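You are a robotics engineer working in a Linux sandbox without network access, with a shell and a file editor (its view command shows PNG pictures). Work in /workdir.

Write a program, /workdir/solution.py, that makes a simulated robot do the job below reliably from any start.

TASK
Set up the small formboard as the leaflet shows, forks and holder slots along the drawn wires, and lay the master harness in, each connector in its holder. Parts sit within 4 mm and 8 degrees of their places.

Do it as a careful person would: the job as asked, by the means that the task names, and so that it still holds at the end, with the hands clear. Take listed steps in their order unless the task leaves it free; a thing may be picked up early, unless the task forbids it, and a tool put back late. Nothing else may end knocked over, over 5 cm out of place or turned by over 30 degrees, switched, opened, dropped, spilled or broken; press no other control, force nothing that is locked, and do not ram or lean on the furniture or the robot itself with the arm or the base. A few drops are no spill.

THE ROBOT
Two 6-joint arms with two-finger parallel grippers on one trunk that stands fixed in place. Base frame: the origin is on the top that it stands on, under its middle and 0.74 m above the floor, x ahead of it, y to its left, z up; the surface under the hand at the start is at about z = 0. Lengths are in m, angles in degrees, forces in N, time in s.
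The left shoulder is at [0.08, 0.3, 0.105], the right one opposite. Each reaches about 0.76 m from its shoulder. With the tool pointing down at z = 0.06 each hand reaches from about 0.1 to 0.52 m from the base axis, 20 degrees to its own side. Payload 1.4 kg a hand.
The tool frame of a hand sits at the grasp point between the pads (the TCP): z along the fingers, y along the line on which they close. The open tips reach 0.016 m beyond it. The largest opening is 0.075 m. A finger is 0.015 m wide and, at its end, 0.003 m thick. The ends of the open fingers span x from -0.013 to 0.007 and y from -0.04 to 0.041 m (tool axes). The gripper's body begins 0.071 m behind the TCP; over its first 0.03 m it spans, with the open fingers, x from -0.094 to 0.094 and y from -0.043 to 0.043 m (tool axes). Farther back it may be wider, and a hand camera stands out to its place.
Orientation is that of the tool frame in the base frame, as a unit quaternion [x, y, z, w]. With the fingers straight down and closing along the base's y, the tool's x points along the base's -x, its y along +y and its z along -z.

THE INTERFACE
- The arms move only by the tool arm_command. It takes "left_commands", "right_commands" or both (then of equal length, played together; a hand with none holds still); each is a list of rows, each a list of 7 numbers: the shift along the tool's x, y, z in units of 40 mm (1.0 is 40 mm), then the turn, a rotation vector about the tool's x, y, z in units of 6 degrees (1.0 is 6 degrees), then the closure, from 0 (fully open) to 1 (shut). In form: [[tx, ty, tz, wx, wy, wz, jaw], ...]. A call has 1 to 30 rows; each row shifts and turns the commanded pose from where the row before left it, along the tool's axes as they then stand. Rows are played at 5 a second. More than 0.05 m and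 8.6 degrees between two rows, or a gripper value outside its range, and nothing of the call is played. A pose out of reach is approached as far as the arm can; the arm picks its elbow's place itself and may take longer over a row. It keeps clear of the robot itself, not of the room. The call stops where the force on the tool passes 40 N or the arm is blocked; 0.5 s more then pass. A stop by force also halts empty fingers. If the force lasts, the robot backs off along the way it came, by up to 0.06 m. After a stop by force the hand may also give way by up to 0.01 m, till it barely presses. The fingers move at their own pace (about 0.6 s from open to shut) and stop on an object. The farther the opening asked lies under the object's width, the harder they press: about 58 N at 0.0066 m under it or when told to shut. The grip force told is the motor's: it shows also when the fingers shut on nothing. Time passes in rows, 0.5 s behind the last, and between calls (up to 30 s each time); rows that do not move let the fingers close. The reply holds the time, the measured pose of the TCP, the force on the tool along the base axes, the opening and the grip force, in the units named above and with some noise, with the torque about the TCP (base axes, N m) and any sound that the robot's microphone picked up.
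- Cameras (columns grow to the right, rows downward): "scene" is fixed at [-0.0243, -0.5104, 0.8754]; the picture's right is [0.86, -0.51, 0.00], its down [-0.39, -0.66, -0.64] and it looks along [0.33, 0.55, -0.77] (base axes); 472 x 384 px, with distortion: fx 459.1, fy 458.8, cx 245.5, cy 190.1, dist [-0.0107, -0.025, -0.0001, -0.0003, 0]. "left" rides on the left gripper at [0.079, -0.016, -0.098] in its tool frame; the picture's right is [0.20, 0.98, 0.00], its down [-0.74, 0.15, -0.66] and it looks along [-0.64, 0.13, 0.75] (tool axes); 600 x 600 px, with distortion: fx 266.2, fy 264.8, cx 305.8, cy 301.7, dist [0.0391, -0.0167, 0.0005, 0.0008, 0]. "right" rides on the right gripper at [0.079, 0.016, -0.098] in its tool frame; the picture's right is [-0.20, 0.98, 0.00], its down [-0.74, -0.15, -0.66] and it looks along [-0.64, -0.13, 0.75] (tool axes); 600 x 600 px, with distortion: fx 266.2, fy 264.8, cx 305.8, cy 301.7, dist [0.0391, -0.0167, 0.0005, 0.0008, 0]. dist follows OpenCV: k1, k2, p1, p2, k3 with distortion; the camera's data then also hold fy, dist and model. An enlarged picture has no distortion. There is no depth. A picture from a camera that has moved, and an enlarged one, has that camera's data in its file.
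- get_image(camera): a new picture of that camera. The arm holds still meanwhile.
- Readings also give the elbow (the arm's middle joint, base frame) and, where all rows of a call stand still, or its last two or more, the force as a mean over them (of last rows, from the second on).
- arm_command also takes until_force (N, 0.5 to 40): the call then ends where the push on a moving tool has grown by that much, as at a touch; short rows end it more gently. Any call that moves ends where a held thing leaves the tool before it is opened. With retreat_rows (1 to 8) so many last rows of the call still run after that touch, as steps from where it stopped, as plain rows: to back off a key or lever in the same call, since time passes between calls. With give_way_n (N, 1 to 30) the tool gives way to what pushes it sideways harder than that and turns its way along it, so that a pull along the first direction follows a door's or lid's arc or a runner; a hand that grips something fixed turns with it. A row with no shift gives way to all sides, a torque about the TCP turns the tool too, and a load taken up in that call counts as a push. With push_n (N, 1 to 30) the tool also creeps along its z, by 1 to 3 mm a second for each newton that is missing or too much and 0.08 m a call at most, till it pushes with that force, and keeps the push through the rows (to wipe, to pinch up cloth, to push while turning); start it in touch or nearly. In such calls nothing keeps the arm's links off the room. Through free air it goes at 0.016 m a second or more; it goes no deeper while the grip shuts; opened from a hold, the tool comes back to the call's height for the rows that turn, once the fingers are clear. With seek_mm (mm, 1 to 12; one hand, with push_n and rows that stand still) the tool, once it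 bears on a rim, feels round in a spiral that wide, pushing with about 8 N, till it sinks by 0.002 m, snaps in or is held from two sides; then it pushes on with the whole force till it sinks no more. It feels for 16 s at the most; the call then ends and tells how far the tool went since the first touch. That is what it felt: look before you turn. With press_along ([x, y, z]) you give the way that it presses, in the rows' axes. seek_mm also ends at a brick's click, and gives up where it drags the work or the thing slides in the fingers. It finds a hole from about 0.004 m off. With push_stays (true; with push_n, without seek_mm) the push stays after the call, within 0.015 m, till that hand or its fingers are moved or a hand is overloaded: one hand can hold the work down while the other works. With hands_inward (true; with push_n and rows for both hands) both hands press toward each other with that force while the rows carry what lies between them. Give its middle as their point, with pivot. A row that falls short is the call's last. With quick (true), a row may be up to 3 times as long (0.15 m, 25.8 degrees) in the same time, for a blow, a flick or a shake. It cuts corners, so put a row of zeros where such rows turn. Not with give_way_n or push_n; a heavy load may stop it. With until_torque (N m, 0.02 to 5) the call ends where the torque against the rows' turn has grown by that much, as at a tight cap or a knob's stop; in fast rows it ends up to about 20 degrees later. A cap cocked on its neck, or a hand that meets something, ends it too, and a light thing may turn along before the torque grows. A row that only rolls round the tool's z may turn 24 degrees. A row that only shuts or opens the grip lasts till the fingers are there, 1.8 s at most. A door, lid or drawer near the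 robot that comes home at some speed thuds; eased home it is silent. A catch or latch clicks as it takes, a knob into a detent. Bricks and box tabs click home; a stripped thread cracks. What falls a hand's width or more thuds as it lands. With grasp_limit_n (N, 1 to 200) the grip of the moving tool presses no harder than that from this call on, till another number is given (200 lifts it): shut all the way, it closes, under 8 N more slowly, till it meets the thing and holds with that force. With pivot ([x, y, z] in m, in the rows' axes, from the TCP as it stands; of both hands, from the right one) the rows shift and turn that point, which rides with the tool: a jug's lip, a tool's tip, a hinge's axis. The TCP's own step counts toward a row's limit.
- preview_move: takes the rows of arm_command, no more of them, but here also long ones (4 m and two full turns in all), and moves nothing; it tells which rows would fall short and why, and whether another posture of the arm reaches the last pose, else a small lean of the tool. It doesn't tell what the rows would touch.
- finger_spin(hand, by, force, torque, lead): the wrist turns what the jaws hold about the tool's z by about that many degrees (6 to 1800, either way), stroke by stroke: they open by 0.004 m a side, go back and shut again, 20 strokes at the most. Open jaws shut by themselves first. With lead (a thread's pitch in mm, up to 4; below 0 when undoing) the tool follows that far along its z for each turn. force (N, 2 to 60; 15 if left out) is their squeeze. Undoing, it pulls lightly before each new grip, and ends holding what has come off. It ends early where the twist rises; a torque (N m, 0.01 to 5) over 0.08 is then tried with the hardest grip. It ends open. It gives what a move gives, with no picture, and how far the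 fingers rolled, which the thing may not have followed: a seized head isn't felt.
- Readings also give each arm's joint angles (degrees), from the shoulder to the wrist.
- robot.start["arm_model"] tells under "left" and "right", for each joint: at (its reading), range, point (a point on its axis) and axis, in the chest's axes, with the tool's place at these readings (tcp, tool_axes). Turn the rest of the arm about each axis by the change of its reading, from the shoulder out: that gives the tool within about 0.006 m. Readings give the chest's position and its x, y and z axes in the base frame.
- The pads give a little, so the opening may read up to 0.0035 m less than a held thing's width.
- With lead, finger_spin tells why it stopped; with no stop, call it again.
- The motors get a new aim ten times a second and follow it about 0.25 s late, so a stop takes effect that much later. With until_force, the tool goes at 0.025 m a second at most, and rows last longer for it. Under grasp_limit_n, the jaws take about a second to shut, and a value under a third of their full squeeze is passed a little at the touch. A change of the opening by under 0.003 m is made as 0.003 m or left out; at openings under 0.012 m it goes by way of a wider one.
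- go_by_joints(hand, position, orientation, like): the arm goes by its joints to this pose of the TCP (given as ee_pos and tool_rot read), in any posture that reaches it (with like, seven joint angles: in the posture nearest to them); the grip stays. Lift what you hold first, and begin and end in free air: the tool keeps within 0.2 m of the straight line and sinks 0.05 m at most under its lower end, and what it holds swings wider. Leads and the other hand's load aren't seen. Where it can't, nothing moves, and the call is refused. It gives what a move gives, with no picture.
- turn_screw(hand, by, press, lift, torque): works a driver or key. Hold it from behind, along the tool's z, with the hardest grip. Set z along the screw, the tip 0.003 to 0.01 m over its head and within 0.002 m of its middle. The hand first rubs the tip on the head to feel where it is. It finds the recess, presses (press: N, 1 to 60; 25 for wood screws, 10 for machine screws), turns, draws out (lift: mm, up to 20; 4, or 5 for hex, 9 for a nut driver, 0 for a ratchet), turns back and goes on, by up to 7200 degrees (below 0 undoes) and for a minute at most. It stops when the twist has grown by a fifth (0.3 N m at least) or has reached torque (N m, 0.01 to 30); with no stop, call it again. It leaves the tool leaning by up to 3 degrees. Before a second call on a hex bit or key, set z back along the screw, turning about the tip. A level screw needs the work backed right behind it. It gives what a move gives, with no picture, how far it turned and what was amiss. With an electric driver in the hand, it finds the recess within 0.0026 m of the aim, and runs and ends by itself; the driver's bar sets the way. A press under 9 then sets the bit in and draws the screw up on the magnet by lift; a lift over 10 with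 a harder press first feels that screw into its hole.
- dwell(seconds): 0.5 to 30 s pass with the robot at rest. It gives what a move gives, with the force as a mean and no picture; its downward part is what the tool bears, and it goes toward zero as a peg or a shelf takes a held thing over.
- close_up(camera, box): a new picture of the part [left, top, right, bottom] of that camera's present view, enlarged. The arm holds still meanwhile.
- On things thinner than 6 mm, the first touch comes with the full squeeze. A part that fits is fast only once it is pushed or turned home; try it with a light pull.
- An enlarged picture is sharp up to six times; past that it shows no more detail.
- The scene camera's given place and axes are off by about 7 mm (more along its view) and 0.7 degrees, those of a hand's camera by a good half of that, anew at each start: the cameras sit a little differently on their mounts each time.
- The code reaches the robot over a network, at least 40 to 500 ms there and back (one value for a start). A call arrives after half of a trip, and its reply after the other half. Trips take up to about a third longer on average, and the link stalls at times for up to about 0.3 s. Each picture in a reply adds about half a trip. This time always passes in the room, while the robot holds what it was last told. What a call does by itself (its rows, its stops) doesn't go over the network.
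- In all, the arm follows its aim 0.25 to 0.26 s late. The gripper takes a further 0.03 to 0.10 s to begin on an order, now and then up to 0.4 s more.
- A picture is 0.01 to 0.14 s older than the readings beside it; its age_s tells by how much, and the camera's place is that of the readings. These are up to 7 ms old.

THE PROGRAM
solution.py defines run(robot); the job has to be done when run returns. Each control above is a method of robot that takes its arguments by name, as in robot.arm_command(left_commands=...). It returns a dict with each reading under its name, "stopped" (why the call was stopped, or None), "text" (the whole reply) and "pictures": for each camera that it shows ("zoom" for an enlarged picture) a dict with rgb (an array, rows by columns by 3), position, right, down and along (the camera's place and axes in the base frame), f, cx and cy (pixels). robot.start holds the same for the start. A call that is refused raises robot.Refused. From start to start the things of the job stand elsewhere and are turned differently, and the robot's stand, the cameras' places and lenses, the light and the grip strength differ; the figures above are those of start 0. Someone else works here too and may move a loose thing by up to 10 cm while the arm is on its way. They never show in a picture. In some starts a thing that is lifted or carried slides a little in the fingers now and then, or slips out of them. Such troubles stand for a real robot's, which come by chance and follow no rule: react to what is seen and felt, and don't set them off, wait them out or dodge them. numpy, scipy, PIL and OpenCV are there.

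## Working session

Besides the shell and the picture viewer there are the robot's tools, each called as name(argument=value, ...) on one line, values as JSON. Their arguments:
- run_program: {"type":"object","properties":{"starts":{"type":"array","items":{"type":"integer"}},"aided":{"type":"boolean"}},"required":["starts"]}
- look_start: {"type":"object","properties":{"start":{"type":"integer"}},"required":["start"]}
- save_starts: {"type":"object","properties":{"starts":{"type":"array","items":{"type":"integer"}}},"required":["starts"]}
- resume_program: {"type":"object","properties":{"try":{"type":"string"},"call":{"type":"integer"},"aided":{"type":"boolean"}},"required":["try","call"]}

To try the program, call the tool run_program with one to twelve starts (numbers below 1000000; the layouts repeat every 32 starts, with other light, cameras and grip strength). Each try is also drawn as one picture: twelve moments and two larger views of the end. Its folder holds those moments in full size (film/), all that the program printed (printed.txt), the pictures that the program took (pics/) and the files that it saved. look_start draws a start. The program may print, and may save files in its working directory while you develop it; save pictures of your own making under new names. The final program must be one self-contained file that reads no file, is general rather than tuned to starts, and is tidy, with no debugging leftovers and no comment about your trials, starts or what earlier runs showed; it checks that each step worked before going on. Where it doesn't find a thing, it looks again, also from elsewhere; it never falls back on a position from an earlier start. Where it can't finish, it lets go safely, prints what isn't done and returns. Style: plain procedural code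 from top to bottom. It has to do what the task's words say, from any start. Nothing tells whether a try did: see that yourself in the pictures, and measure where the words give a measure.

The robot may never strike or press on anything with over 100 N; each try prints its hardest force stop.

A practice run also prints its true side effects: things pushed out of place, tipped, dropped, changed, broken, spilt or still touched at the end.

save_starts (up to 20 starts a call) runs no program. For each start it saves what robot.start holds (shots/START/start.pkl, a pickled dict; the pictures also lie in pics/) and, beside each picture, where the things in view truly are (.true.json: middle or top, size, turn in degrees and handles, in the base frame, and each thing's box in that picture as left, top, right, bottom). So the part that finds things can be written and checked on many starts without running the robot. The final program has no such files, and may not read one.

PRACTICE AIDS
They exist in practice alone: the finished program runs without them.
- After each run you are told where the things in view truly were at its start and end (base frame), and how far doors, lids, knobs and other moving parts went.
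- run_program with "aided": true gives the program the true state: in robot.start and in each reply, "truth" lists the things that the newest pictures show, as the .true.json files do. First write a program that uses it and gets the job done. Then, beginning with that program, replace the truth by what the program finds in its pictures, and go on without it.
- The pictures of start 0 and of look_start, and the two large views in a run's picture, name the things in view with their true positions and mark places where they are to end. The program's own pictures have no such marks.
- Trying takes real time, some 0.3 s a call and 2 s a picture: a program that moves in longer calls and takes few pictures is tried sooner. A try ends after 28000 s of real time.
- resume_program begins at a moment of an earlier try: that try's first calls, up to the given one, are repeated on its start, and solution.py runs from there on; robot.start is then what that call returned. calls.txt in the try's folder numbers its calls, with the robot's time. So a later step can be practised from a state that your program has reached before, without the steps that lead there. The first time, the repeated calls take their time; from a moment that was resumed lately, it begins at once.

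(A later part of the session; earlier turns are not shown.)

```bash
cd /workdir/dev && cat src/11_plan.py
```

```text
# ---------------------------------------------------------------- planning a move

LIFTS = np.array([0, 10, 22, 38, 55, 72]) * MM
LEAST_CLEARANCE, LEAST_ROOM = 1.2 * MM, -2 * DEG
EXTRA_MOVE, UNKNOWN_WAY_ON = 2.5, 12.0


def way_up(tools):
    """The poses through which the tool leaves a grasp: straight up, and then backward too."""
    ways = np.repeat(tools[..., None, :, :], len(LIFTS), -3)
    ways[..., 2, 3] += LIFTS
    ways[..., :2, 3] -= 0.7 * np.maximum(LIFTS - 0.038, 0)[:, None] * ways[..., :2, 2]
    return ways


def stance_clearance(arm, tools, widths, gap, obstacles):
    """How clear the arm stays at each grasp and on its way there, and the room left in its joints."""
    joints = joints_for(arm, way_up(tools))
    room = joint_room(joints).min(1)
    clearance = np.where(room > LEAST_ROOM, 0.03, -1.0)
    for step, opened in [(0, 1), (0, 0), (1, 0)] + [(step, 1) for step in range(1, len(LIFTS))]:
        alive = np.flatnonzero(clearance > -2 * MM)
        for part in np.array_split(alive, len(alive) // 400 + 1) if len(alive) else []:
            clearance[part] = np.minimum(clearance[part], arm_clearance(
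                arm, joints[part, step], obstacles, widths[part] + 2 * gap * opened))
    return clearance, room


def guard_costs(arm, tools, widths):
    """What it costs that the robot may stop short of each grasp to keep clear of itself."""
    costs = np.zeros(len(tools))
    near = np.flatnonzero(tools[:, 0, 3] < 0.3)
    for part in np.array_split(near, len(near) // 400 + 1) if len(near) else []:
        joints = joints_for(arm, way_up(tools[part]))
        clearance = np.min([guard_clearance(arm, joints[:, step], widths[part] + 2 * LEAST_GAP) for step in (0, 3)], 0)
        costs[part] = 6 * np.maximum(1 - clearance / (6 * MM), 0) ** 2
    return costs


def stance_costs(arm, poses, holds, obstacles):
    """What it costs to stand at each of a thing's poses with each hold; infinite where that can't be."""
    tools = (poses[:, None] @ holds.poses).reshape(-1, 4, 4)
    widths, costs = np.tile(holds.widths, len(poses)), np.full(len(tools), np.inf)
    likely = (tools[:, 2, 2] < -0.3) & (np.abs(tools[:, 2, 1]) < 0.85)
    likely[likely] = joint_room(joints_for(arm, tools[likely])) > LEAST_ROOM
    if likely.any():
        clearance, room = stance_clearance(arm, tools[likely], widths[likely], LEAST_GAP, obstacles)
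        costs[likely] = (2.5 * np.maximum(1 - clearance / 0.008, 0) ** 2 + 3 * np.maximum(1 - room / (8 * DEG), 0) ** 2
                         + 2 * np.abs(tools[likely, 2, 1]) + np.where(clearance < LEAST_CLEARANCE, np.inf, 0))
    free = np.isfinite(costs)
    if free.any():
        costs[free] += guard_costs(arm, tools[free], widths[free])
        for setback in arm.setbacks:
            distance, angle = pose_gap(setback, tools[free])
            costs[free] += 5 * np.exp(-(distance / 0.02) ** 2 - (angle / (25 * DEG)) ** 2)
    return costs.reshape(len(poses), len(holds.poses))


def some_of(holds, chosen):
    return Record(poses=holds.poses[chosen], widths=holds.widths[chosen], costs=holds.costs[chosen])


def holds_at(arm, pose, holds, obstacles):
    """Those of the holds that an arm can take on a thing at this pose, with that cost added."""
    costs = holds.costs + stance_costs(arm, pose[None], holds, obstacles)[0]
    return some_of(Record(poses=holds.poses, widths=holds.widths, costs=costs), np.isfinite(costs))


def varied(holds, count):
    """A few of the holds: cheap ones that differ from each other."""
    costs, chosen = holds.costs.copy(), []
    while len(chosen) < min(count, len(costs)):
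        chosen.append(costs.argmin())
        distance, angle = pose_gap(holds.poses[chosen[-1]], holds.poses)
        costs += 3 * np.exp(-(distance / 0.007) ** 2 - (angle / (16 * DEG)) ** 2)
        costs[chosen[-1]] = np.inf
    return some_of(holds, np.array(chosen, int))


def hole_stops(plate, hole, count, cost=0.0):
    """The ways in which a thing can sit in a hole. A stop is a pose on a plate, or on the table."""
    return [Record(plate=plate, pose=hole @ turn(Z, 2 * np.pi * index / count), cost=cost) for index in range(count)]


def place_stops(place):
    kind, x, y, angle = place
    pose = shift(x * MM, y * MM, HARNESS_ON_BOARD * (kind == "harness")) @ turn(Z, angle * DEG)
    return hole_stops("board", pose, KINDS[kind].symmetry)


def stop_poses(job, stops):
    return np.array([stop.pose if stop.plate is None else getattr(job, stop.plate) @ stop.pose for stop in stops])


def sits_at(job, thing, place):
    return place[0] == thing.kind and any(np.allclose(thing.pose, pose, atol=MM) for pose in stop_poses(job, place_stops(place)))


def empty_places(job, places):
    return [place for place in places if not any(sits_at(job, thing, place) for thing in job.things)]


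def loose_things(job):
    return [thing for thing in job.things if not any(sits_at(job, thing, place) for place in PLACES + [HARNESS_PLACE])]


def has_room(kind, poses, obstacles, margin):
    """Whether a thing at each pose would keep this far from the obstacles."""
    balls = KINDS[kind].balls
    return box_clearance(carry(poses, balls[:, :3]), balls[:, 3], obstacles) > margin


def on_table(job, kind, poses):
    inland = cv2.erode(job.table, np.ones((15, 15), np.uint8), borderValue=0).astype(np.float32)
    return map_values(inland, poses, KINDS[kind].balls[::6, :3] / MM).min(1) > 0.5


def floor_obstacles(job, thing):
    bases = [obstacle for arm in job.arms.values() for obstacle in base_boxes(arm)]
    return ROBOT_BOXES + bases + leaflet_boxes(job) + plate_boxes(job) + thing_boxes(others_than(job, thing))


def waiting_stops(job, thing):
    """Where a thing can wait to be grasped anew: a part in a free hole, the harness on the table."""
    if thing.kind == "harness":
        x, y, angle = grid(np.arange(0.2, 0.46, 0.06), np.arange(-0.4, 0.7, 0.05), np.arange(0, 360, 20) * DEG)
        poses = shift(x, y, HARNESS_ON_TABLE) @ turn(Z, angle)
        poses = poses[on_table(job, "harness", poses) & has_room("harness", poses, floor_obstacles(job, thing), 0.02)]
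        return [Record(plate=None, pose=pose, cost=2 * length(pose[:3, 3] - thing.pose[:3, 3])) for pose in poses]
    stops = [stop for plate, hole in holes(job) for stop in hole_stops(plate, hole, 4, 1.0 * (plate == "board"))]
    poses = stop_poses(job, stops)
    free = has_room(thing.kind, poses, thing_boxes(others_than(job, thing)), 0.012)
    return [stop for stop, pose, fits in zip(stops, poses, free) if fits and length(pose[:3, 3] - thing.pose[:3, 3]) > 0.01]


def lying_stops(job, thing, spins):
    """Free spots on the table where a part could lie, best with its peg pointing away from an arm."""
    corners, stops = np.vstack(KINDS[thing.kind].shape.pieces), []
    runway = np.array([(x, y, 0.0) for x in (0.02, -0.02, -0.06, -0.1, -0.14) for y in (-0.015, 0.015)])
    bearing, reach = grid(np.arange(-100, 101, 8) * DEG, np.arange(0.2, 0.56, 0.04))
    for arm, swing in itertools.product(job.arms.values(), np.arange(-120, 121, 30) * DEG):
        spots = shift(*ARM_BASE[arm.side][:2, 3]) @ turn(Z, bearing) @ shift(reach) @ turn(Z, swing)
        clearance = box_clearance(carry(spots, runway), np.full(len(runway), 0.012), floor_obstacles(job, thing))
        costs = 100 * (0.03 - clearance) + 2 * length(spots[:, :3, 3] - thing.pose[:3, 3]) + 2 * abs(swing)
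        costs[(clearance < 0.005) | ~on_table(job, thing.kind, spots)] = np.inf
        for _ in range(min(6, np.isfinite(costs).sum())):
            index = costs.argmin()
            for pose in spots[index] @ turn(Y, -90 * DEG) @ turn(Z, spins) @ shift(*-KINDS[thing.kind].middle):
                stops.append(Record(plate=None, pose=shift(z=-carry(pose, corners)[:, 2].min()) @ pose, cost=costs[index]))
            costs[length(spots[:, :3, 3] - spots[index, :3, 3]) < 0.07] = np.inf
    return [stop for stop in stops if np.isfinite(stop.cost)]


def cheapest_move(job, thing, options, stops, onward=0.0):
    """The cheapest of the options (an arm and its holds) that takes a thing to one of the stops, or None."""
    best = None
    for arm, holds in options if stops else []:
        costs = holds.costs + stance_costs(arm, stop_poses(job, stops), holds, obstacles_for(job, arm, thing))
        costs = costs + np.reshape(onward + np.array([stop.cost for stop in stops]), (-1, 1))
        if costs.size and costs.min() < (np.inf if best is None else best.cost):
            stop, hold = np.unravel_index(costs.argmin(), costs.shape)
            best = Record(thing=thing, arm=arm, grasp=holds.poses[hold], width=holds.widths[hold], stop=stops[stop],
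                          cost=costs.min())
    return best


def pick_options(job, thing):
    return [(arm, holds_at(arm, thing.pose, KINDS[thing.kind].grasps, obstacles_for(job, arm, thing)))
            for arm in job.arms.values()]


def least_cost(options):
    return min(holds.costs.min(initial=np.inf) for _, holds in options)


def move_by_waiting_stop(job, thing, options, places):
    """The best move to a stop from which the thing can go on to the first of the places."""
    stops = waiting_stops(job, thing)
    onward = np.full(len(stops), UNKNOWN_WAY_ON)
    for arm in job.arms.values() if stops and places else []:
        obstacles = obstacles_for(job, arm, thing)
        for goal in stop_poses(job, place_stops(places[0])[:1 if thing.kind == "post" else 2]):
            holds = varied(holds_at(arm, goal, KINDS[thing.kind].grasps, obstacles), 10)
            costs = holds.costs + stance_costs(arm, stop_poses(job, stops), holds, obstacles)
            onward = np.minimum(onward, costs.min(1, initial=np.inf))
    options = [(arm, varied(holds, 30)) for arm, holds in options]
    return cheapest_move(job, thing, options, stops, onward + EXTRA_MOVE * (1 + thing.moves))


def move_by_lying_stop(job, thing, options):
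    """The best move that lays a part down, if possible where it can be grasped so as to stand it up."""
    options = [(arm, varied(holds, 12)) for arm, holds in options]
    spins = {round(np.arctan2(pose[0, 1], pose[1, 1]) / DEG) % 180 for _, holds in options for pose in holds.poses}
    stops = lying_stops(job, thing, np.array([spin + flip for spin in spins for flip in (0, 180)]) * DEG)
    grasps, onward = KINDS[thing.kind].grasps, np.full(len(stops), UNKNOWN_WAY_ON)
    steep = some_of(grasps, np.abs(grasps.poses[:, 2, 2] + np.cos(40 * DEG)) < 0.01)
    for arm in job.arms.values():
        obstacles = obstacles_for(job, arm, thing)
        for index, stop in enumerate(stops):
            holds = varied(some_of(steep, np.abs((stop.pose @ steep.poses)[:, 2, 1]) < 0.1), 10)
            onward[index] = holds_at(arm, stop.pose, holds, obstacles).costs.min(initial=onward[index])
    return cheapest_move(job, thing, options, stops, onward + UNKNOWN_WAY_ON + EXTRA_MOVE * (1 + thing.moves))


def plan_move(job, thing, options, places):
    """The next move for a thing: straight to one of the places if that is good enough, else to a stop."""
    if not np.isfinite(least_cost(options)):
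        return None
    loose = thing_boxes([other for other in loose_things(job) if other is not thing])
    places = [place for place in places
              if place[0] == thing.kind and has_room(thing.kind, stop_poses(job, place_stops(place)), loose, MM).all()]
    moves = [cheapest_move(job, thing, options, [stop for place in places for stop in place_stops(place)])]
    if moves[0] is None or moves[0].cost > least_cost(options) + 1.5 + EXTRA_MOVE * (1 + thing.moves):
        moves.append(move_by_waiting_stop(job, thing, options, places))
    if not any(moves) and thing.kind != "harness":
        moves.append(move_by_lying_stop(job, thing, options))
    return min(filter(None, moves), key=lambda move: move.cost, default=None)


def next_move(job, places):
    """The next move toward filling the places: first what has strayed onto the board, last what is in the way."""
    loose = loose_things(job)
    wanted = [thing for thing in loose if thing.kind in [place[0] for place in places]]
    waiting = [getattr(job, plate) @ hole for plate, hole in holes(job)]
    strays = [thing for thing in loose if on_plate(middle_of(thing)[None], job.board, BOARD_HALF)[0]
              and min(length(hole[:3, 3] - thing.pose[:3, 3]) for hole in waiting) > 4 * MM]
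    neighbours = [thing for thing in loose if thing.moves == 0
                  and any(0 < length(middle_of(thing) - middle_of(other)) < 0.11 for other in wanted + strays)]
    for things in (strays, [thing for thing in wanted if thing.moves], wanted, neighbours):
        for thing, options in sorted([(thing, pick_options(job, thing)) for thing in things], key=lambda pair: least_cost(pair[1])):
            move = plan_move(job, thing, options, places)
            if move is not None:
                return move
    return None
```

```bash
cd /workdir/dev && cat src/12_handle.py src/19_main.py
```

```text
# ---------------------------------------------------------------- measuring at the work

def in_axes_of(pose, covariance):
    """A covariance that is given along the outer axes, in the axes of this pose."""
    turned = np.kron(np.eye(2), pose[:3, :3])
    return turned.T @ covariance @ turned


def fit_from_here(job, arm, thing, guesses, covariance, reaches=(20, 14, 9, 6, 4, 3, 2)):
    """Take a picture of a thing and fit it from each guess, the likeliest first; return the best fit."""
    others, middle = others_than(job, thing), carry_point(guesses[0], KINDS[thing.kind].middle)
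    if thing.kind == "harness":
        picture = take_picture(job, arm)
        view = harness_view(job, picture, others)
        fits = [fit_shape([view], KINDS["harness"].shape, guess, in_axes_of(guess, covariance), reaches[1:]) for guess in guesses]
        scores = [fit.count for fit in fits]
    else:
        picture = take_picture(job, arm, middle - 0.006 * guesses[0][:3, 2], 0.09)
        view = part_view(job, picture, thing.kind, middle, others)
        fits = [fit_part([view], thing.kind, guess, in_axes_of(guess, covariance), reaches) for guess in guesses]
        scores = [fit.score for fit in fits]
    scores[0] += 0.08 * abs(scores[0])
    fit = fits[np.argmax(scores)]
    keep(job, "fit", picture=picture, thing=thing, pose=fit.pose, guesses=guesses, covariance=covariance)  # DEV
    note(job, "    fit", " ".join(f"{f.match:.2f}" for f in fits[:6]), "|", round(fit.match, 2), round(fit.count), round(getattr(fit, "cover", 0)), mmdeg(inverse(guesses[0]) @ fit.pose))  # DEV
    return fit


def is_good(fit):
    return fit.match > 0.35 and fit.count > 30


def measure_load(job, arm):
    """Find how a thing lies in the fingers; where the picture doesn't tell, that stays as it was."""
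    thing, tool = arm.load, tool_of(arm)
    known, eye = tool @ thing.in_hand, (tool @ mount_of(arm))[:3, 3]
    sight = unit(known[:3, 3] - eye)
    slides = [(0, 0, 0), (0, 7, 0), (6, 3, 0), (-6, 3, 0), (0, 3, 12), (0, 3, -12)]
    spins = (0, -30, 30) if thing.kind == "post" and abs(sight @ known[:3, 2]) < 0.9 else (0,)
    guesses = [tool @ shift(x * MM, 0, z * MM) @ turn(Y, angle * DEG) @ thing.in_hand @ turn(Z, spin * DEG)
               for x, z, angle in slides for spin in spins]
    turning = np.array([4, 4, 4] if thing.kind == "harness" else [0.25, 6, 0.25]) * DEG
    covariance = in_axes_of(inverse(tool), spread([3 * MM, 1.2 * MM, 3 * MM], turning))
    covariance[3:, 3:] += (len(spins) > 1) * (20 * DEG) ** 2 * np.outer(known[:3, 2], known[:3, 2])
    fit = fit_from_here(job, arm, thing, guesses, covariance)
    if not is_good(fit):
        note(job, "    in hand: UNSEEN")  # DEV
        return
    known = tool_of(arm) @ thing.in_hand
    moved = carry_point(fit.pose, KINDS[thing.kind].middle) - carry_point(known, KINDS[thing.kind].middle)
    has_slid = (length(np.cross(moved, sight)) > 2.5 * MM or length(moved) > 5 * MM
                or length(np.cross(fit.pose[:3, 2], known[:3, 2])) > 5 * DEG)
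    doubtful_depth = 0.0 if has_slid or thing.kind == "harness" else 0.5 * (moved @ sight)
    note(job, "    in hand: across", round(length(np.cross(moved, sight)) / MM, 1), "along", round(moved @ sight / MM, 1), "slid" * bool(has_slid))  # DEV
    thing.in_hand = inverse(tool_of(arm)) @ shift(*-doubtful_depth * sight) @ fit.pose


def measure_seat(job, arm, stop):
    """Where a stop is, as this arm sees its plate from here; None if the plate isn't there. The block may get moved."""
    if stop.plate is None:
        return stop.pose
    picture, pose = take_picture(job, arm), getattr(job, stop.plate)
    view = plate_view(picture, screens(job, picture) + thing_boxes(job.things))
    fit = fit_shape([view], BOARD if stop.plate == "board" else BLOCK, pose, spread(2 * MM, 0.5 * DEG), (8, 6, 4, 3, 2, 2))
    keep(job, "plate", picture=picture, plate=stop.plate, pose=fit.pose)  # DEV
    note(job, "    plate", round(fit.match, 2), round(fit.count), mmdeg(inverse(pose @ stop.pose) @ fit.pose @ stop.pose))  # DEV
    off = inverse(pose @ stop.pose) @ fit.pose @ stop.pose
    if stop.plate == "block" and (fit.match < 0.68 or length(off[:2, 3]) > 4 * MM or abs(heading(off)) > 0.7 * DEG):
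        note(job, "    block SHIFTED")  # DEV
        job.is_stale = True
    return fit.pose @ stop.pose if fit.match > (0.8 if job.is_stale else 0.5) and fit.count > 40 else None


# ---------------------------------------------------------------- taking a thing up

GAPS = np.array([8 * MM, 5.5 * MM, LEAST_GAP])
STILL = [np.zeros(6)]


def lose(job, thing, pose):
    """Give up what is known of a thing, but for the pose near which to look for it."""
    note(job, "  LOST", thing.kind, np.round(pose[:3, 3], 3))  # DEV
    thing.pose, job.things = pose, others_than(job, thing)
    job.lost.append(thing)


def widest_gap(job, arm, thing, tool, width):
    """The widest gap beside a thing with which the fingers keep clear at a grasp, and how clear."""
    obstacles, gaps = obstacles_for(job, arm, thing), GAPS[-1:] if width < THIN else GAPS
    clearance = np.array([stance_clearance(arm, tool[None], np.array([width]), gap, obstacles)[0][0] for gap in gaps])
    guarded = guard_clearance(arm, joints_for(arm, np.array([tool] * len(gaps))), width + 2 * gaps)
    best = np.argmax(np.minimum(clearance, gaps / 2) + np.minimum(np.nan_to_num(guarded) - 4 * MM, 0))
    return gaps[best], clearance[best]


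def is_holding(job, arm):
    """Whether the load is still between the fingers; one that has left them is given up as lost."""
    if arm.load is not None and job.reply[arm.side + "_width"] < max(arm.opening - 8 * MM, 1.5 * MM):
        lose(job, arm.load, tool_of(arm) @ arm.load.in_hand)
        arm.load = None
    return arm.load is not None


def rise(job, arm, way):
    """Lift the hand along its way up from wherever on it it is: gently at first."""
    ahead = [pose for pose in way if pose[2, 3] > tool_of(arm)[2, 3] + 2 * MM]
    for poses, speed in ((ahead[:-3], 0.18), (ahead[-3:], 0.4)):
        if poses:
            follow(job, arm, poses, speed)


def look_again(job, arm, thing):
    """Fit a thing that is at rest, as this arm sees it from here."""
    return fit_from_here(job, arm, thing, [thing.pose], spread([3 * MM, 3 * MM, 0.8 * MM], np.array([1.5, 1.5, 4]) * DEG))


def has_gone(job, arm, thing):
    """Whether a thing is seen not to be where it was; the fingers may hide too much of it to tell."""
    fit = look_again(job, arm, thing)
    note(job, "  above", fit.in_sight, round(fit.match, 2), round(pose_gap(fit.pose, thing.pose)[0] / MM, 1))  # DEV
    return pose_gap(fit.pose, thing.pose)[0] > 5 * MM if is_good(fit) else fit.in_sight > 90


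def close_in(job, arm, thing, way, width):
    """Go down around a thing, making sure that it is still there, and shut the fingers; return whether they have it."""
    if follow(job, arm, way[-2:1:-1], 0.3) or settle(job, arm, way[2]) > 4 * MM:
        note(job, "  blocked above", state(job, arm, way[2]))  # DEV
        return False
    if has_gone(job, arm, thing) or follow(job, arm, way[:1], 0.15) or settle(job, arm, way[0]) > 4 * MM:
        note(job, "  blocked", state(job, arm, way[0]))  # DEV
        return False
    note(job, "  down", state(job, arm, way[0]))  # DEV
    opening, arm.load = arm.opening, thing
    is_caught = -4.5 * MM < set_opening(job, arm, width) - width < 3 * MM
    note(job, "  shut", state(job, arm, way[0]))  # DEV
    if not is_caught:
        arm.load = None
        set_opening(job, arm, opening)
    return is_caught


def take_up(job, move):
    """Look at a thing from above, grasp it and lift it; return whether it is in the hand."""
    arm, thing = move.arm, move.thing
    way = way_up(thing.pose @ move.grasp)
    above = joints_for(arm, way[-1])
    is_roomy = arm_clearance(arm, above[None], obstacles_for(job, arm), FULL_OPENING)[0] > TRAVEL_MARGIN
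    if not use_arm(job, arm):
        return False
    arm.opening = FULL_OPENING if is_roomy else move.width + 2 * LEAST_GAP
    if not travel(job, arm, above):
        return False
    fit = look_again(job, arm, thing)
    if not is_good(fit):
        lose(job, thing, thing.pose)
        return False
    thing.pose, thing.in_hand, way = fit.pose, inverse(move.grasp), way_up(fit.pose @ move.grasp)
    gap, clearance = widest_gap(job, arm, thing, way[0], move.width)
    note(job, "  gap", gap, round(clearance * 1000, 1))  # DEV
    if clearance < 0:
        return False
    set_opening(job, arm, move.width + 2 * gap)
    if close_in(job, arm, thing, way, move.width):
        job.things = others_than(job, thing)
    else:
        lose(job, thing, thing.pose)
    rise(job, arm, way)
    note(job, "  lifted", state(job, arm, way[-1]))  # DEV
    return is_holding(job, arm)


# ---------------------------------------------------------------- putting a thing down

def press_down(job, arm, goal, aside=np.zeros(3), **options):
    """Press the load down lightly, with a small step aside; return whether the tool has come down to its goal."""
    turned = tool_of(arm)[:3, :3]
    play(job, arm, [np.append(aside @ turned, np.zeros(3))] + STILL * 5, push_n=9.0, press_along=(-turned[2]).tolist(), **options)
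    note(job, "  pressed", (aside * 1000).round(1), options, state(job, arm, goal))  # DEV
    return tool_of(arm)[2, 3] - goal[2, 3] < 7 * MM


def press_home(job, arm, goal):
    """Press the load into its seat. Where it sticks on the rim, yield to the rim's push, and at last feel for the hole."""
    aside = np.zeros(3)
    for _ in range(3):
        if press_down(job, arm, goal, aside):
            return True
        aside = np.clip(np.multiply(job.reply[arm.side + "_force"], [1, 1, 0]) / 4, -2, 2) * MM
    return press_down(job, arm, goal, seek_mm=3.0)


def let_go(job, arm):
    """Take the weight of the arm off the load, open the fingers and lift the hand away."""
    way = way_up(tool_of(arm))
    gap, _ = widest_gap(job, arm, arm.load, way[0], arm.opening)
    bearing = np.clip(job.reply[arm.side + "_force"][2] / 3, 0, 5) * MM
    play(job, arm, [np.append(way[0][2, :3] * bearing, np.zeros(3))] + STILL)
    note(job, "  eased", state(job, arm, way[0]))  # DEV
    arm.load = None
    set_opening(job, arm, max(arm.opening, job.reply[arm.side + "_width"]) + 2 * gap)
    note(job, "  opened", gap, state(job, arm, way[0]))  # DEV
    rise(job, arm, way)


def is_seated(job, arm, thing, stop):
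    """Look whether a thing sits all the way down at a stop, and the right way round."""
    seat = measure_seat(job, arm, stop)
    if seat is None:
        return False
    guesses = [shift(z=height * MM) @ seat for height in range(0, 15, 2)]
    guesses += [seat @ turn(Z, spin * DEG) for spin in range(90, 360 // KINDS[thing.kind].symmetry, 90)]
    fit = fit_from_here(job, arm, thing, guesses, spread([0.5 * MM, 0.5 * MM, MM], DEG), (9, 6, 4, 3, 2))
    note(job, "    seated within", is_good(fit) and round(farthest_off(thing.kind, fit.pose, seat) / MM, 1))  # DEV
    return is_good(fit) and farthest_off(thing.kind, fit.pose, seat) < SEATED


def lower_into(job, arm, stop):
    """From above a stop, measure the load and its seat and bring the two together; return whether it went in."""
    thing = arm.load
    entry = 0.0 if stop.plate is None else 27 * MM if thing.kind == "harness" else PEG_LENGTH * MM
    way = way_up(stop_poses(job, [stop])[0] @ inverse(thing.in_hand))
    waypoints = [pose for pose in way[::-1] if way[0][2, 3] + entry + 16 * MM < pose[2, 3] < tool_of(arm)[2, 3] - 5 * MM]
    if follow(job, arm, waypoints + [shift(z=entry + 14 * MM) @ way[0]]) or not is_holding(job, arm):
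        return False
    seat = measure_seat(job, arm, stop)
    if seat is None:
        return False
    measure_load(job, arm)
    goal = seat @ inverse(thing.in_hand)
    if widest_gap(job, arm, thing, goal, arm.opening)[1] < -MM or follow(job, arm, [shift(z=entry + 4 * MM) @ goal], 0.2):
        return False
    settle(job, arm, shift(z=entry + 4 * MM) @ goal, 0.5 * MM)
    note(job, "  entry", state(job, arm, shift(z=entry + 4 * MM) @ goal))  # DEV
    follow(job, arm, [shift(z=-1.5 * MM) @ goal], 0.05, until_force=10.0)
    note(job, "  lowered", state(job, arm, goal))  # DEV
    if not is_holding(job, arm) or stop.plate is None:
        return is_holding(job, arm)
    return press_home(job, arm, goal)


def put_down(job, arm, stop):
    """Take the load to a stop, leave it there and look at it; return whether it was left there."""
    thing, seat = arm.load, stop_poses(job, [stop])[0]
    arrived = travel(job, arm, joints_for(arm, way_up(seat @ inverse(thing.in_hand))[-1]))
    if not is_holding(job, arm) or not arrived:
        return False
    for _ in range(2):
        if lower_into(job, arm, stop):
            let_go(job, arm)
            thing.pose, thing.moves = seat, thing.moves + 1
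            if stop.plate is not None and thing.kind != "harness" and is_seated(job, arm, thing, stop):
                job.things.append(thing)
            else:
                lose(job, thing, seat)
            return True
        if not is_holding(job, arm):
            break
    rise(job, arm, way_up(seat @ inverse(thing.in_hand)))
    return False


def lay_down(job, arm, tool):
    """Lower the load toward a pose of the tool till it touches, and let go of it."""
    thing, way = arm.load, way_up(tool)
    arrived = travel(job, arm, joints_for(arm, way[-1]))
    if is_holding(job, arm) and arrived:
        follow(job, arm, [*way[-2:0:-1], shift(z=-MM) @ tool], 0.12, until_force=8.0)
    if is_holding(job, arm) and arrived:
        pose = tool_of(arm) @ thing.in_hand
        let_go(job, arm)
        lose(job, thing, pose)


def put_back(job, arm, width):
    """Leave the load where it was taken from or, failing that, on a free spot of the table."""
    thing = arm.load
    lay_down(job, arm, thing.pose @ inverse(thing.in_hand))
    for _ in range(3):
        if not is_holding(job, arm):
            return
        options = present_hold(arm, width)
        move = (move_by_waiting_stop(job, thing, options, []) if thing.kind == "harness"
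                else move_by_lying_stop(job, thing, options))
        if move is not None:
            arm.setbacks.append(stop_poses(job, [move.stop])[0] @ move.grasp)
            lay_down(job, arm, arm.setbacks[-1])


def present_hold(arm, width):
    return [(arm, Record(poses=inverse(arm.load.in_hand)[None], widths=np.array([width]), costs=np.zeros(1)))]


def make_move(job, move, places):
    """Take a thing up and bring it on, choosing its stop anew by how it has come to lie in the fingers.

    Each pose of the tool at which something fails is kept as a setback, which later plans avoid.
    """
    arm, thing = move.arm, move.thing
    note(job, describe(job, move))  # DEV
    if not take_up(job, move):
        note(job, "  SETBACK not taken")  # DEV
        arm.setbacks.append(thing.pose @ move.grasp)
        return
    for _ in range(4):
        measure_load(job, arm)
        onward = plan_move(job, thing, present_hold(arm, move.width), places)
        note(job, " ", onward and describe(job, onward))  # DEV
        if onward is None:
            break
        if put_down(job, arm, onward.stop) or not is_holding(job, arm):
            return
        note(job, "  SETBACK not put")  # DEV
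        arm.setbacks.append(stop_poses(job, [onward.stop])[0] @ onward.grasp)
    note(job, "  SETBACK put back")  # DEV
    arm.setbacks.append(thing.pose @ move.grasp)
    put_back(job, arm, move.width)


# ---------------------------------------------------------------- the job

JOB = [None]  # DEV


def new_job(robot):
    return Record(robot=robot, reply=robot.start, arms={side: new_arm(robot.start, side) for side in SIDES},
                  random=np.random.default_rng(0), board=None, block=None, leaflet=None, table=None,
                  things=[], lost=[], sightings=[], pictures=[], is_stale=False)


def find_fixtures(job):
    if job.block is None:
        find_block(job)
    if job.leaflet is None:
        find_leaflet(job)


def look_around(job):
    """Calibrate the arms and find everything on the table; return whether the board was found."""
    if not all(calibrate_arm(job, arm) for arm in job.arms.values()):
        return False
    find_fixtures(job)
    for side in SIDES[::-1]:
        survey(job, job.arms[side])
    find_fixtures(job)
    calibrate_on_block(job)
    find_table(job)
    find_missing(job)
    search(job)
    return True


def search(job, around=None):
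    """Take new pictures of the table, or of its part around a point, for as long as something is missing."""
    for _ in range(1 if around is not None else 2):
        if missing_kinds(job):
            note(job, "SEARCH", missing_kinds(job), around)  # DEV
            job.pictures = []
            for arm in job.arms.values() if around is None else nearest_arms(job, around):
                survey(job, arm, around)
            if around is None:
                find_fixtures(job)
            find_missing(job)


def look_afresh(job):
    """Forget the block and all that isn't in its place, and find them anew."""
    for thing in loose_things(job):
        job.things = others_than(job, thing)
    job.block, job.is_stale = None, False
    search(job)


def find_lost(job):
    """Look for what has been lost from sight: where it was last, then around there, then everywhere."""
    while job.lost:
        thing, known = job.lost.pop(), len(job.things)
        if thing.kind == "harness" or inspect(job, thing.kind, middle_of(thing)) is None:
            search(job, middle_of(thing))
            search(job)
        for found in job.things[known:]:
            found.moves = thing.moves


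def next_places(job):
    """The empty places of the first step that isn't done."""
    return next(filter(None, (empty_places(job, places) for places in STEPS + [[HARNESS_PLACE]])), [])


def work(job):
    """Make one move after another. Where there is none, look afresh a few times before giving up."""
    dead_ends = 0
    for _ in range(70):
        places = next_places(job)
        if not places or dead_ends > 3 or any(arm.load is not None for arm in job.arms.values()):
            return
        move = next_move(job, places)
        if move is None:
            note(job, "STUCK")  # DEV
            dead_ends += 1
        else:
            make_move(job, move, places)
            find_lost(job)
        if move is None or job.is_stale:
            look_afresh(job)


def run(robot):
    job = new_job(robot)
    JOB[0] = job  # DEV
    if not look_around(job):
        print("Nothing is done: the board wasn't found.")
        return
    say(job, "missing", missing_kinds(job), time.process_time())  # DEV
    save_job(job, "job.pkl")  # DEV
    work(job)
    for arm in job.arms.values():
        park(job, arm)
    undone = [place[0] for place in empty_places(job, PLACES + [HARNESS_PLACE])]
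    print("Not in place: " + ", ".join(undone) if undone else "The formboard is set up and the harness is laid in.")
```

```bash
cd /workdir/dev && cat src/05_parts.py src/08_calibrate.py
```

```text
# ---------------------------------------------------------------- the parts and the harness

def peg_piece():
    return loft((0, -4.75, 4.75, -4.75, 4.75), (2.1 - PEG_LENGTH, -4.75, 4.75, -4.75, 4.75), (-PEG_LENGTH, -3, 3, -3, 3))


def fork_pieces():
    return [bevelled(7, 11.5, 13.3)] + mirrored(loft((13.3, -7, 7, 6.5, 11.5), (34.8, -7, 7, 6.5, 11.5), (40.1, -7, 7, 10, 11.5)))


def holder_pieces():
    walls = [(10, 4), (20, 4), (25, 1.5)]
    return ([bevelled(18.5, 16.5, 10), loft(*[(z, -18.5, wall - 18.5, -16.5, 16.5) for z, wall in walls])]
            + mirrored(loft(*[(z, -14.5, 14.5, 16.5 - wall, 16.5) for z, wall in walls]))
            + mirrored(loft(*[(z, 18.5 - wall, 18.5, 7.5, 16.5) for z, wall in walls])))


def resting_turns(spins):
    """Ways that a part may rest: upright, leaning or lying (by tilt, bearing and spin), or upside down."""
    tilt, bearing, spin = grid(np.array([22, 45, 67, 90]), np.arange(0, 360, 15), np.array(spins)) * DEG
    yaws = turn(Z, np.arange(0, 180, 10 if len(spins) > 1 else 180) * DEG)
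    return np.concatenate([yaws, turn(Z, bearing) @ turn(Y, tilt) @ turn(Z, spin), yaws @ turn(X, np.pi)])


def grasp_pose(spin, tilt, along, aside, height):
    """The tool in the axes of a thing, with the middle of its pads at this place on the thing's faces."""
    return turn(Z, spin) @ shift(along, aside, height) @ turn(Y, np.pi - tilt) @ shift(z=-8 * MM)


def face_grasps(shape, spin, aside, width, is_round):
    """Grasps on two opposite faces of a part, each with a cost by how well the pads bear and the camera sees."""
    tilt, along, height = grid(np.r_[-145, -120:121:10, 145] * DEG, np.arange(-12, 13, 3) * MM,
                               np.arange(9 * MM, shape.points[:, 2].max(), (7 if is_round else 3) * MM))
    poses = grasp_pose(spin, tilt, along, aside, height)
    pad_x, pad_z = grid(np.arange(-6, 6.1, 1.5) * MM, np.arange(-9, 15.1, 1.5) * MM)
    pad, inward = carry(poses, np.column_stack([pad_x, 0 * pad_x, pad_z])), (width / 2 - 0.5 * MM) * poses[0, :3, 1]
    bearing = np.all([height_over(pad + side * inward, shape.planes[:len(shape.body)]) < 0 for side in (-1, 1)], 0)
    area = bearing.sum(1) * (6.0 if is_round else 2.25)
    off_axis = np.abs(np.sum(pad @ turn(Z, spin)[:3, 0] * bearing, 1)) / np.maximum(bearing.sum(1), 1)
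    costs = 90 / np.maximum(area, 1) + off_axis / (8 * MM) + np.abs(along) / (30 * MM) + 0.4 * (tilt / (50 * DEG)) ** 2
    costs += (tilt < -5 * DEG) * (1.5 if is_round else 0.7) + 3 * (width < THIN)
    keep = (area > 60) & (off_axis < 9 * MM) & (np.abs(along) < (4 + np.abs(tilt) / DEG / 6) * MM)
    if width < THIN:
        fingers = both_fingers(width + 2 * LEAST_GAP)
        keep[keep] = (height_over(carry(poses[keep], fingers[:, :3]), shape.planes) - fingers[:, 3]).min(1) > 2 * MM
    return [(turned @ pose, width, cost) for turned in turn(Z, np.arange(0, 360, 15 if is_round else 180) * DEG)
            for pose, cost in zip(poses[keep], costs[keep])]


def grasp_table(grasps):
    poses, widths, costs = (np.array(column) for column in zip(*grasps))
    return Record(poses=poses, widths=widths, costs=costs)


def part_kind(body, symmetry, faces, blob=None):
    """A part has its origin at its shoulder, z up its body, its peg below, and x along the wire.

    It is grasped on pairs of faces: (their heading, how far their middle lies aside, their distance).
    """
    corners = np.vstack(body) / MM
    low, high = corners.min(0), corners.max(0)
    steps = [np.linspace(a + 3, b - 3, int((b - a) / 7) + 1) for a, b in zip(low, high)]
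    balls = [(*point, 3.5) for point in grid(*steps).T] + [(0, 0, -4, 5.5), (0, 0, -9, 5.5)]
    shape, is_round = solid(body, [peg_piece()]), symmetry == 4
    grasps = [grasp for spin, aside, width in faces for grasp in face_grasps(shape, spin * DEG, aside * MM, width * MM, is_round)]
    return Record(shape=shape, symmetry=symmetry, boxes=[(low, high), ((-5, -5, -PEG_LENGTH), (5, 5, 0))],
                  balls=np.array(balls) * MM, middle=np.array([0, 0, high[2] / 2 * MM]), blob=blob or body,
                  turns=resting_turns([0] if is_round else range(0, 180, 30)), grasps=grasp_table(grasps))


# The harness has the axes of the board, with its origin on the middle line of its trunk.
TRUNK_RADIUS, BRANCH_RADIUS, SLEEVE_RADIUS, CONNECTOR_HALF = 4.5, 3.5, 6.5, np.array([13.0, 11.0, 9.0])
TUBES = [(-140, 0, 140, 0, TRUNK_RADIUS), (-70, 0, -70, 60, BRANCH_RADIUS), (60, 0, 60, 58, BRANCH_RADIUS),
         (72, 70, 135, 70, BRANCH_RADIUS), (0, 0, 0, -58, BRANCH_RADIUS), (-12, -70, -85, -70, BRANCH_RADIUS),
         (60, 59, 71, 70, BRANCH_RADIUS), (0, -59, -11, -70, BRANCH_RADIUS)]
SLEEVES = [(x - 10, 0, x + 10, 0, SLEEVE_RADIUS) for x in (-70, 0, 60)]
HARNESS_ON_TABLE, HARNESS_ON_BOARD = 9 * MM, 19 * MM


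def tube_piece(x0, y0, x1, y1, radius):
    along = shift(x0 * MM, y0 * MM) @ turn(Z, np.arctan2(y1 - y0, x1 - x0)) @ turn(Y, 90 * DEG)
    return carry(along, lathe((0, radius), (np.hypot(x1 - x0, y1 - y0), radius)))


def harness_grasps(boxes):
    """Grasps across the tubes near the middle of the harness, where the fingers clear the rest of it."""
    grasps = []
    for index, (x0, y0, x1, y1, radius) in enumerate(TUBES[:6]):
        spin, tilt, along, height = grid(np.array([0, np.pi]), np.arange(-20, 41, 10) * DEG,
                                         np.arange(8, np.hypot(x1 - x0, y1 - y0) - 7, 4) * MM, np.array([2, 4]) * MM)
        tube = shift(x0 * MM, y0 * MM) @ turn(Z, np.arctan2(y1 - y0, x1 - x0))
        tools = tube @ shift(along) @ grasp_pose(spin, tilt, 0, 0, height)
        fingers = np.vstack([both_fingers(2 * (radius + gap) * MM) for gap in (0, 4, 8)])
        rest = [box(np.eye(4), *corners) for corners in boxes[:index] + boxes[index + 1:]]
        clearance = np.concatenate([box_clearance(carry(part, fingers[:, :3]), fingers[:, 3], rest) for part in np.array_split(tools, 8)])
        lever = length(tools[:, :2, 3])
        costs = lever / 0.025 + height / (8 * MM) + (tilt / (45 * DEG)) ** 2 + 3 * MM / clearance.clip(MM)
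        keep = (clearance > 2 * MM) & (lever < 0.1)
        grasps += [(tool, 2 * radius * MM, cost) for tool, cost in zip(tools[keep], costs[keep])]
    return grasp_table(grasps)


def harness_kind():
    boxes = [((min(x0, x1) - r * (y0 != y1), min(y0, y1) - r * (x0 != x1), -r),
              (max(x0, x1) + r * (y0 != y1), max(y0, y1) + r * (x0 != x1), r)) for x0, y0, x1, y1, r in TUBES + SLEEVES]
    balls = [(*point, 0, r + 1) for x0, y0, x1, y1, r in TUBES for point in points_along((x0, y0), (x1, y1), 12)]
    connectors = []
    for _, x, y, angle in STEPS[3]:
        half = CONNECTOR_HALF[[1, 0, 2]] if angle % 180 else CONNECTOR_HALF
        boxes.append(((x, y, 0) - half, (x, y, 0) + half))
        balls += [(x + dx, y + dy, 0, 10) for dx in (-5, 5) for dy in (-5, 5)]
        connectors.append(loft(*[(z, x - half[0], x + half[0], y - half[1], y + half[1]) for z in (-half[2], half[2])]))
    shape = solid([tube_piece(*tube) for tube in TUBES + SLEEVES], connectors, 3 * MM)
    return Record(shape=shape, symmetry=1, boxes=boxes, balls=np.array(balls) * MM, middle=np.zeros(3),
                  grasps=harness_grasps(boxes))


HOLDER = part_kind(holder_pieces(), 1, [(0, 0, 33), (90, 0, 37), (0, -14.5, 4), (0, 14.5, 4)],
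                   [loft(*[(z, -18.5, 18.5, -16.5, 16.5) for z in (0, 25)])])
KINDS = {"fork": part_kind(fork_pieces(), 2, [(0, 0, 23), (90, 0, 14), (0, -9, 5), (0, 9, 5)]),
         "post": part_kind([lathe((0, 7.5), (31.5, 7.5), (39.2, 4))], 4, [(0, 0, 15)]),
         "harness": harness_kind(), **dict.fromkeys(HOLDERS, HOLDER)}


# ---------------------------------------------------------------- calibrating on the board

MARKED = ("red", "orange", "yellow", "green", "fork")
FLAT = [0, 1, 5]
VIEW_NOISE = spread(0.4 * MM, 0.1 * DEG)


def plate_view(picture, obstacles=()):
    """A picture made ready for fitting the board or the block, with all that stands before them left out."""
    hidden = gripper_mask(picture, 3 * MM if picture.arm.calibrated else 8 * MM)
    return edge_view(picture, -np.log(balanced(picture).min(2) + 25), hidden, obstacles)


def colour_blobs(picture):
    """The kinds and the middle pixels of the patches that have the colour of a mark."""
    in_sight = ~gripper_mask(picture, 5 * MM)
    kinds, middles = [], []
    for kind in MARKED:
        mask = (in_sight & (colour_signal(picture, kind) > 0.4)).astype(np.uint8)
        for contour in cv2.findContours(mask, cv2.RETR_EXTERNAL, cv2.CHAIN_APPROX_SIMPLE)[0]:
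            moments = cv2.moments(cv2.convexHull(contour))
            if moments["m00"] > 60:
                kinds.append(kind)
                middles.append((moments["m10"] / moments["m00"], moments["m01"] / moments["m00"]))
    return np.array(kinds), np.array(middles)


def board_guesses(picture):
    """Poses of the board that put its marks on patches of their colours, the best first."""
    kinds, pixels = colour_blobs(picture)
    if len(kinds) < 4:
        return []
    marks = np.array([(x, y, 0) for kind, x, y, _ in PLACES if kind in MARKED]) * MM
    same = np.array([kinds == place[0] for place in PLACES if place[0] in MARKED])
    spots = point_at_height(picture, pixels, BOARD_TOP * MM)
    poses = []
    for turned in turn(Z, np.arange(0, 360, 5) * DEG):
        poses += [shift(*(spots[blob] - carry_point(turned, marks[mark]))) @ turned for mark, blob in np.argwhere(same)]
    poses = np.array(poses)
    gaps = np.where(same, length(carry(poses, marks)[:, :, None] - spots), 1).min(2)
    poses = poses[np.argsort(-np.exp(-(gaps / 0.018) ** 2).sum(1))[:25]]
    to_camera, stiffness, rated = inverse(camera_of(picture)), np.linalg.inv(spread(0.02, 5 * DEG)), []
    nudges = from_twist(np.vstack([np.zeros(6), 1e-5 * np.eye(6)]))
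    for first in poses:
        pose = first
        for scale in (30, 20, 12, 8, 5):
            seen = project(picture, carry(to_camera @ pose @ nudges, marks))
            distance = np.where(same, length(seen[0][:, None] - pixels), 1e4)
            miss = (pixels[distance.argmin(1)] - seen[0]).ravel()
            weight = np.exp(-(distance.min(1) / scale) ** 2)
            jacobian = (seen[1:] - seen[0]).reshape(6, -1).T / 1e-5
            weighted = jacobian.T * np.repeat(weight, 2) / 4
            pull = weighted @ miss + stiffness @ to_twist(inverse(pose) @ first)
            pose = pose @ from_twist(np.linalg.solve(weighted @ jacobian + stiffness, pull))
        rated.append((weight.sum(), pose))
    return [pose for score, pose in sorted(rated, key=lambda pair: -pair[0])[:3] if score > 3]


def find_board(picture):
    """Fit the board in a picture without relying on where it is thought to be."""
    view = plate_view(picture)
    for guess in board_guesses(picture):
        fit = fit_shape([view], BOARD, guess, spread(0.02, 5 * DEG), (12, 9, 7, 5, 4, 3, 2, 2))
        if fit.match > 0.82 and fit.count > 150:
            return fit
    return None


def bare_colours(job, picture):
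    """The colours that a picture shows on the bare parts of the board."""
    bare = np.array([(x, y, 0) for x in range(-170, 171, 10) for y in (-25, 22, 100)]) * MM
    pixels = project(picture, carry(inverse(camera_of(picture)) @ job.board, bare))
    colours = sample(np.where(gripper_mask(picture, 8 * MM)[..., None], np.nan, picture.rgb).astype(np.float32),
                     pixels[None], np.nan)[0]
    return colours[np.isfinite(colours).all(1)]


def add_sighting(job, picture, plate, fit):
    """Keep how a camera saw the board or the block, for calibration."""
    local = inverse(camera_of(picture)) @ fit.pose
    to_plate = twist_map(inverse(local) @ shift(z=0.15))
    covariance = np.linalg.inv(fit.information / 4 + np.linalg.inv(spread(0.05, 10 * DEG)))
    covariance = covariance + to_plate @ VIEW_NOISE @ to_plate.T
    job.sightings.append(Record(arm=picture.arm, joints=picture.joints, plate=plate, from_plate=inverse(local),
                                whiten=np.linalg.inv(np.linalg.cholesky(covariance))))


def camera_jacobian(arm, joints):
    """How the camera's pose, in its own axes, changes with each of the arm's errors."""
    errors = arm.errors + np.vstack([NO_ERRORS, 1e-6 * np.eye(len(NO_ERRORS))])
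    cameras = tool_pose(arm.side, joints[:, None], errors) @ arm.mount @ from_twist(errors[:, CAMERA_TWIST])
    return cameras[:, 0], np.swapaxes(to_twist(inverse(cameras[:, :1]) @ cameras[:, 1:]), 1, 2) / 1e-6


def calibrate(job):
    """Find the errors of both arms and the poses of the board and the block that best explain all sightings."""
    count = len(NO_ERRORS)
    spans = {"left": np.s_[:count], "right": np.s_[count:2 * count], "board": np.s_[-6:-3], "block": np.s_[-3:]}
    stiffness = 1 / np.concatenate([ERROR_SIZES, ERROR_SIZES, np.ones(6)]) ** 2
    for _ in range(4):
        normal = np.diag(stiffness)
        pull = -stiffness * np.concatenate([job.arms["left"].errors, job.arms["right"].errors, np.zeros(6)])
        for arm in job.arms.values():
            sightings = [sighting for sighting in job.sightings if sighting.arm is arm]
            if not sightings:
                continue
            cameras, slopes = camera_jacobian(arm, np.array([sighting.joints for sighting in sightings]))
            for sighting, camera, slope in zip(sightings, cameras, slopes):
                local = inverse(camera) @ getattr(job, sighting.plate)
                miss = sighting.whiten @ to_twist(sighting.from_plate @ local)
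                jacobian = np.zeros((6, len(stiffness)))
                jacobian[:, spans[arm.side]] = -sighting.whiten @ twist_map(inverse(local)) @ slope
                jacobian[:, spans[sighting.plate]] = sighting.whiten[:, FLAT]
                sighting.miss = length(miss)
                weight = 1 / np.sqrt(1 + miss @ miss / 16)
                normal += weight * jacobian.T @ jacobian
                pull -= weight * jacobian.T @ miss
        step = np.linalg.solve(normal, pull)
        for side, arm in job.arms.items():
            arm.errors = arm.errors + step[spans[side]]
            arm.doubt = np.linalg.inv(normal)[spans[side], spans[side]]
        for plate in ("board", "block"):
            if getattr(job, plate) is not None:
                x, y, angle = step[spans[plate]]
                setattr(job, plate, getattr(job, plate) @ shift(x, y) @ turn(Z, angle))


def laid_flat(pose, height):
    return shift(pose[0, 3], pose[1, 3], height) @ turn(Z, heading(pose))


def calibrate_arm(job, arm):
    """Look at the board from the postures that tell most about the arm; return whether that worked."""
    use_arm(job, arm)
    colours = []
    for attempt in range(24):
        spot = [0.33, job.random.uniform(-0.1, 0.3), 0] if job.board is None else carry_point(
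            job.board, [job.random.uniform(-0.15, 0.15), job.random.uniform(-0.05, 0.05), 0])
        postures, _ = viewpoints(job, arm, np.array(spot), (0.14, 0.32) if colours else (0.25, 0.34), 800)
        if len(postures) == 0:
            continue
        slopes = camera_jacobian(arm, postures)[1]
        news = np.linalg.slogdet(VIEW_NOISE + slopes @ arm.doubt @ np.swapaxes(slopes, 1, 2))[1]
        if go_to_best(job, arm, postures, 0.3 * joint_travel(arm, postures) - news) is None:
            continue
        picture = take_picture(job, arm)
        fit = find_board(picture)
        if fit is None:
            continue
        if job.board is None:
            job.board = laid_flat(fit.pose, BOARD_TOP * MM)
        add_sighting(job, picture, "board", fit)
        calibrate(job)
        job.pictures.append(picture)
        colours.append(bare_colours(job, picture))
        if len(colours) == 10:
            break
    arm.calibrated = len(colours) >= 6
    if arm.calibrated:
        arm.gain = CREAM / np.median(np.vstack(colours), 0)
    return arm.calibrated
```

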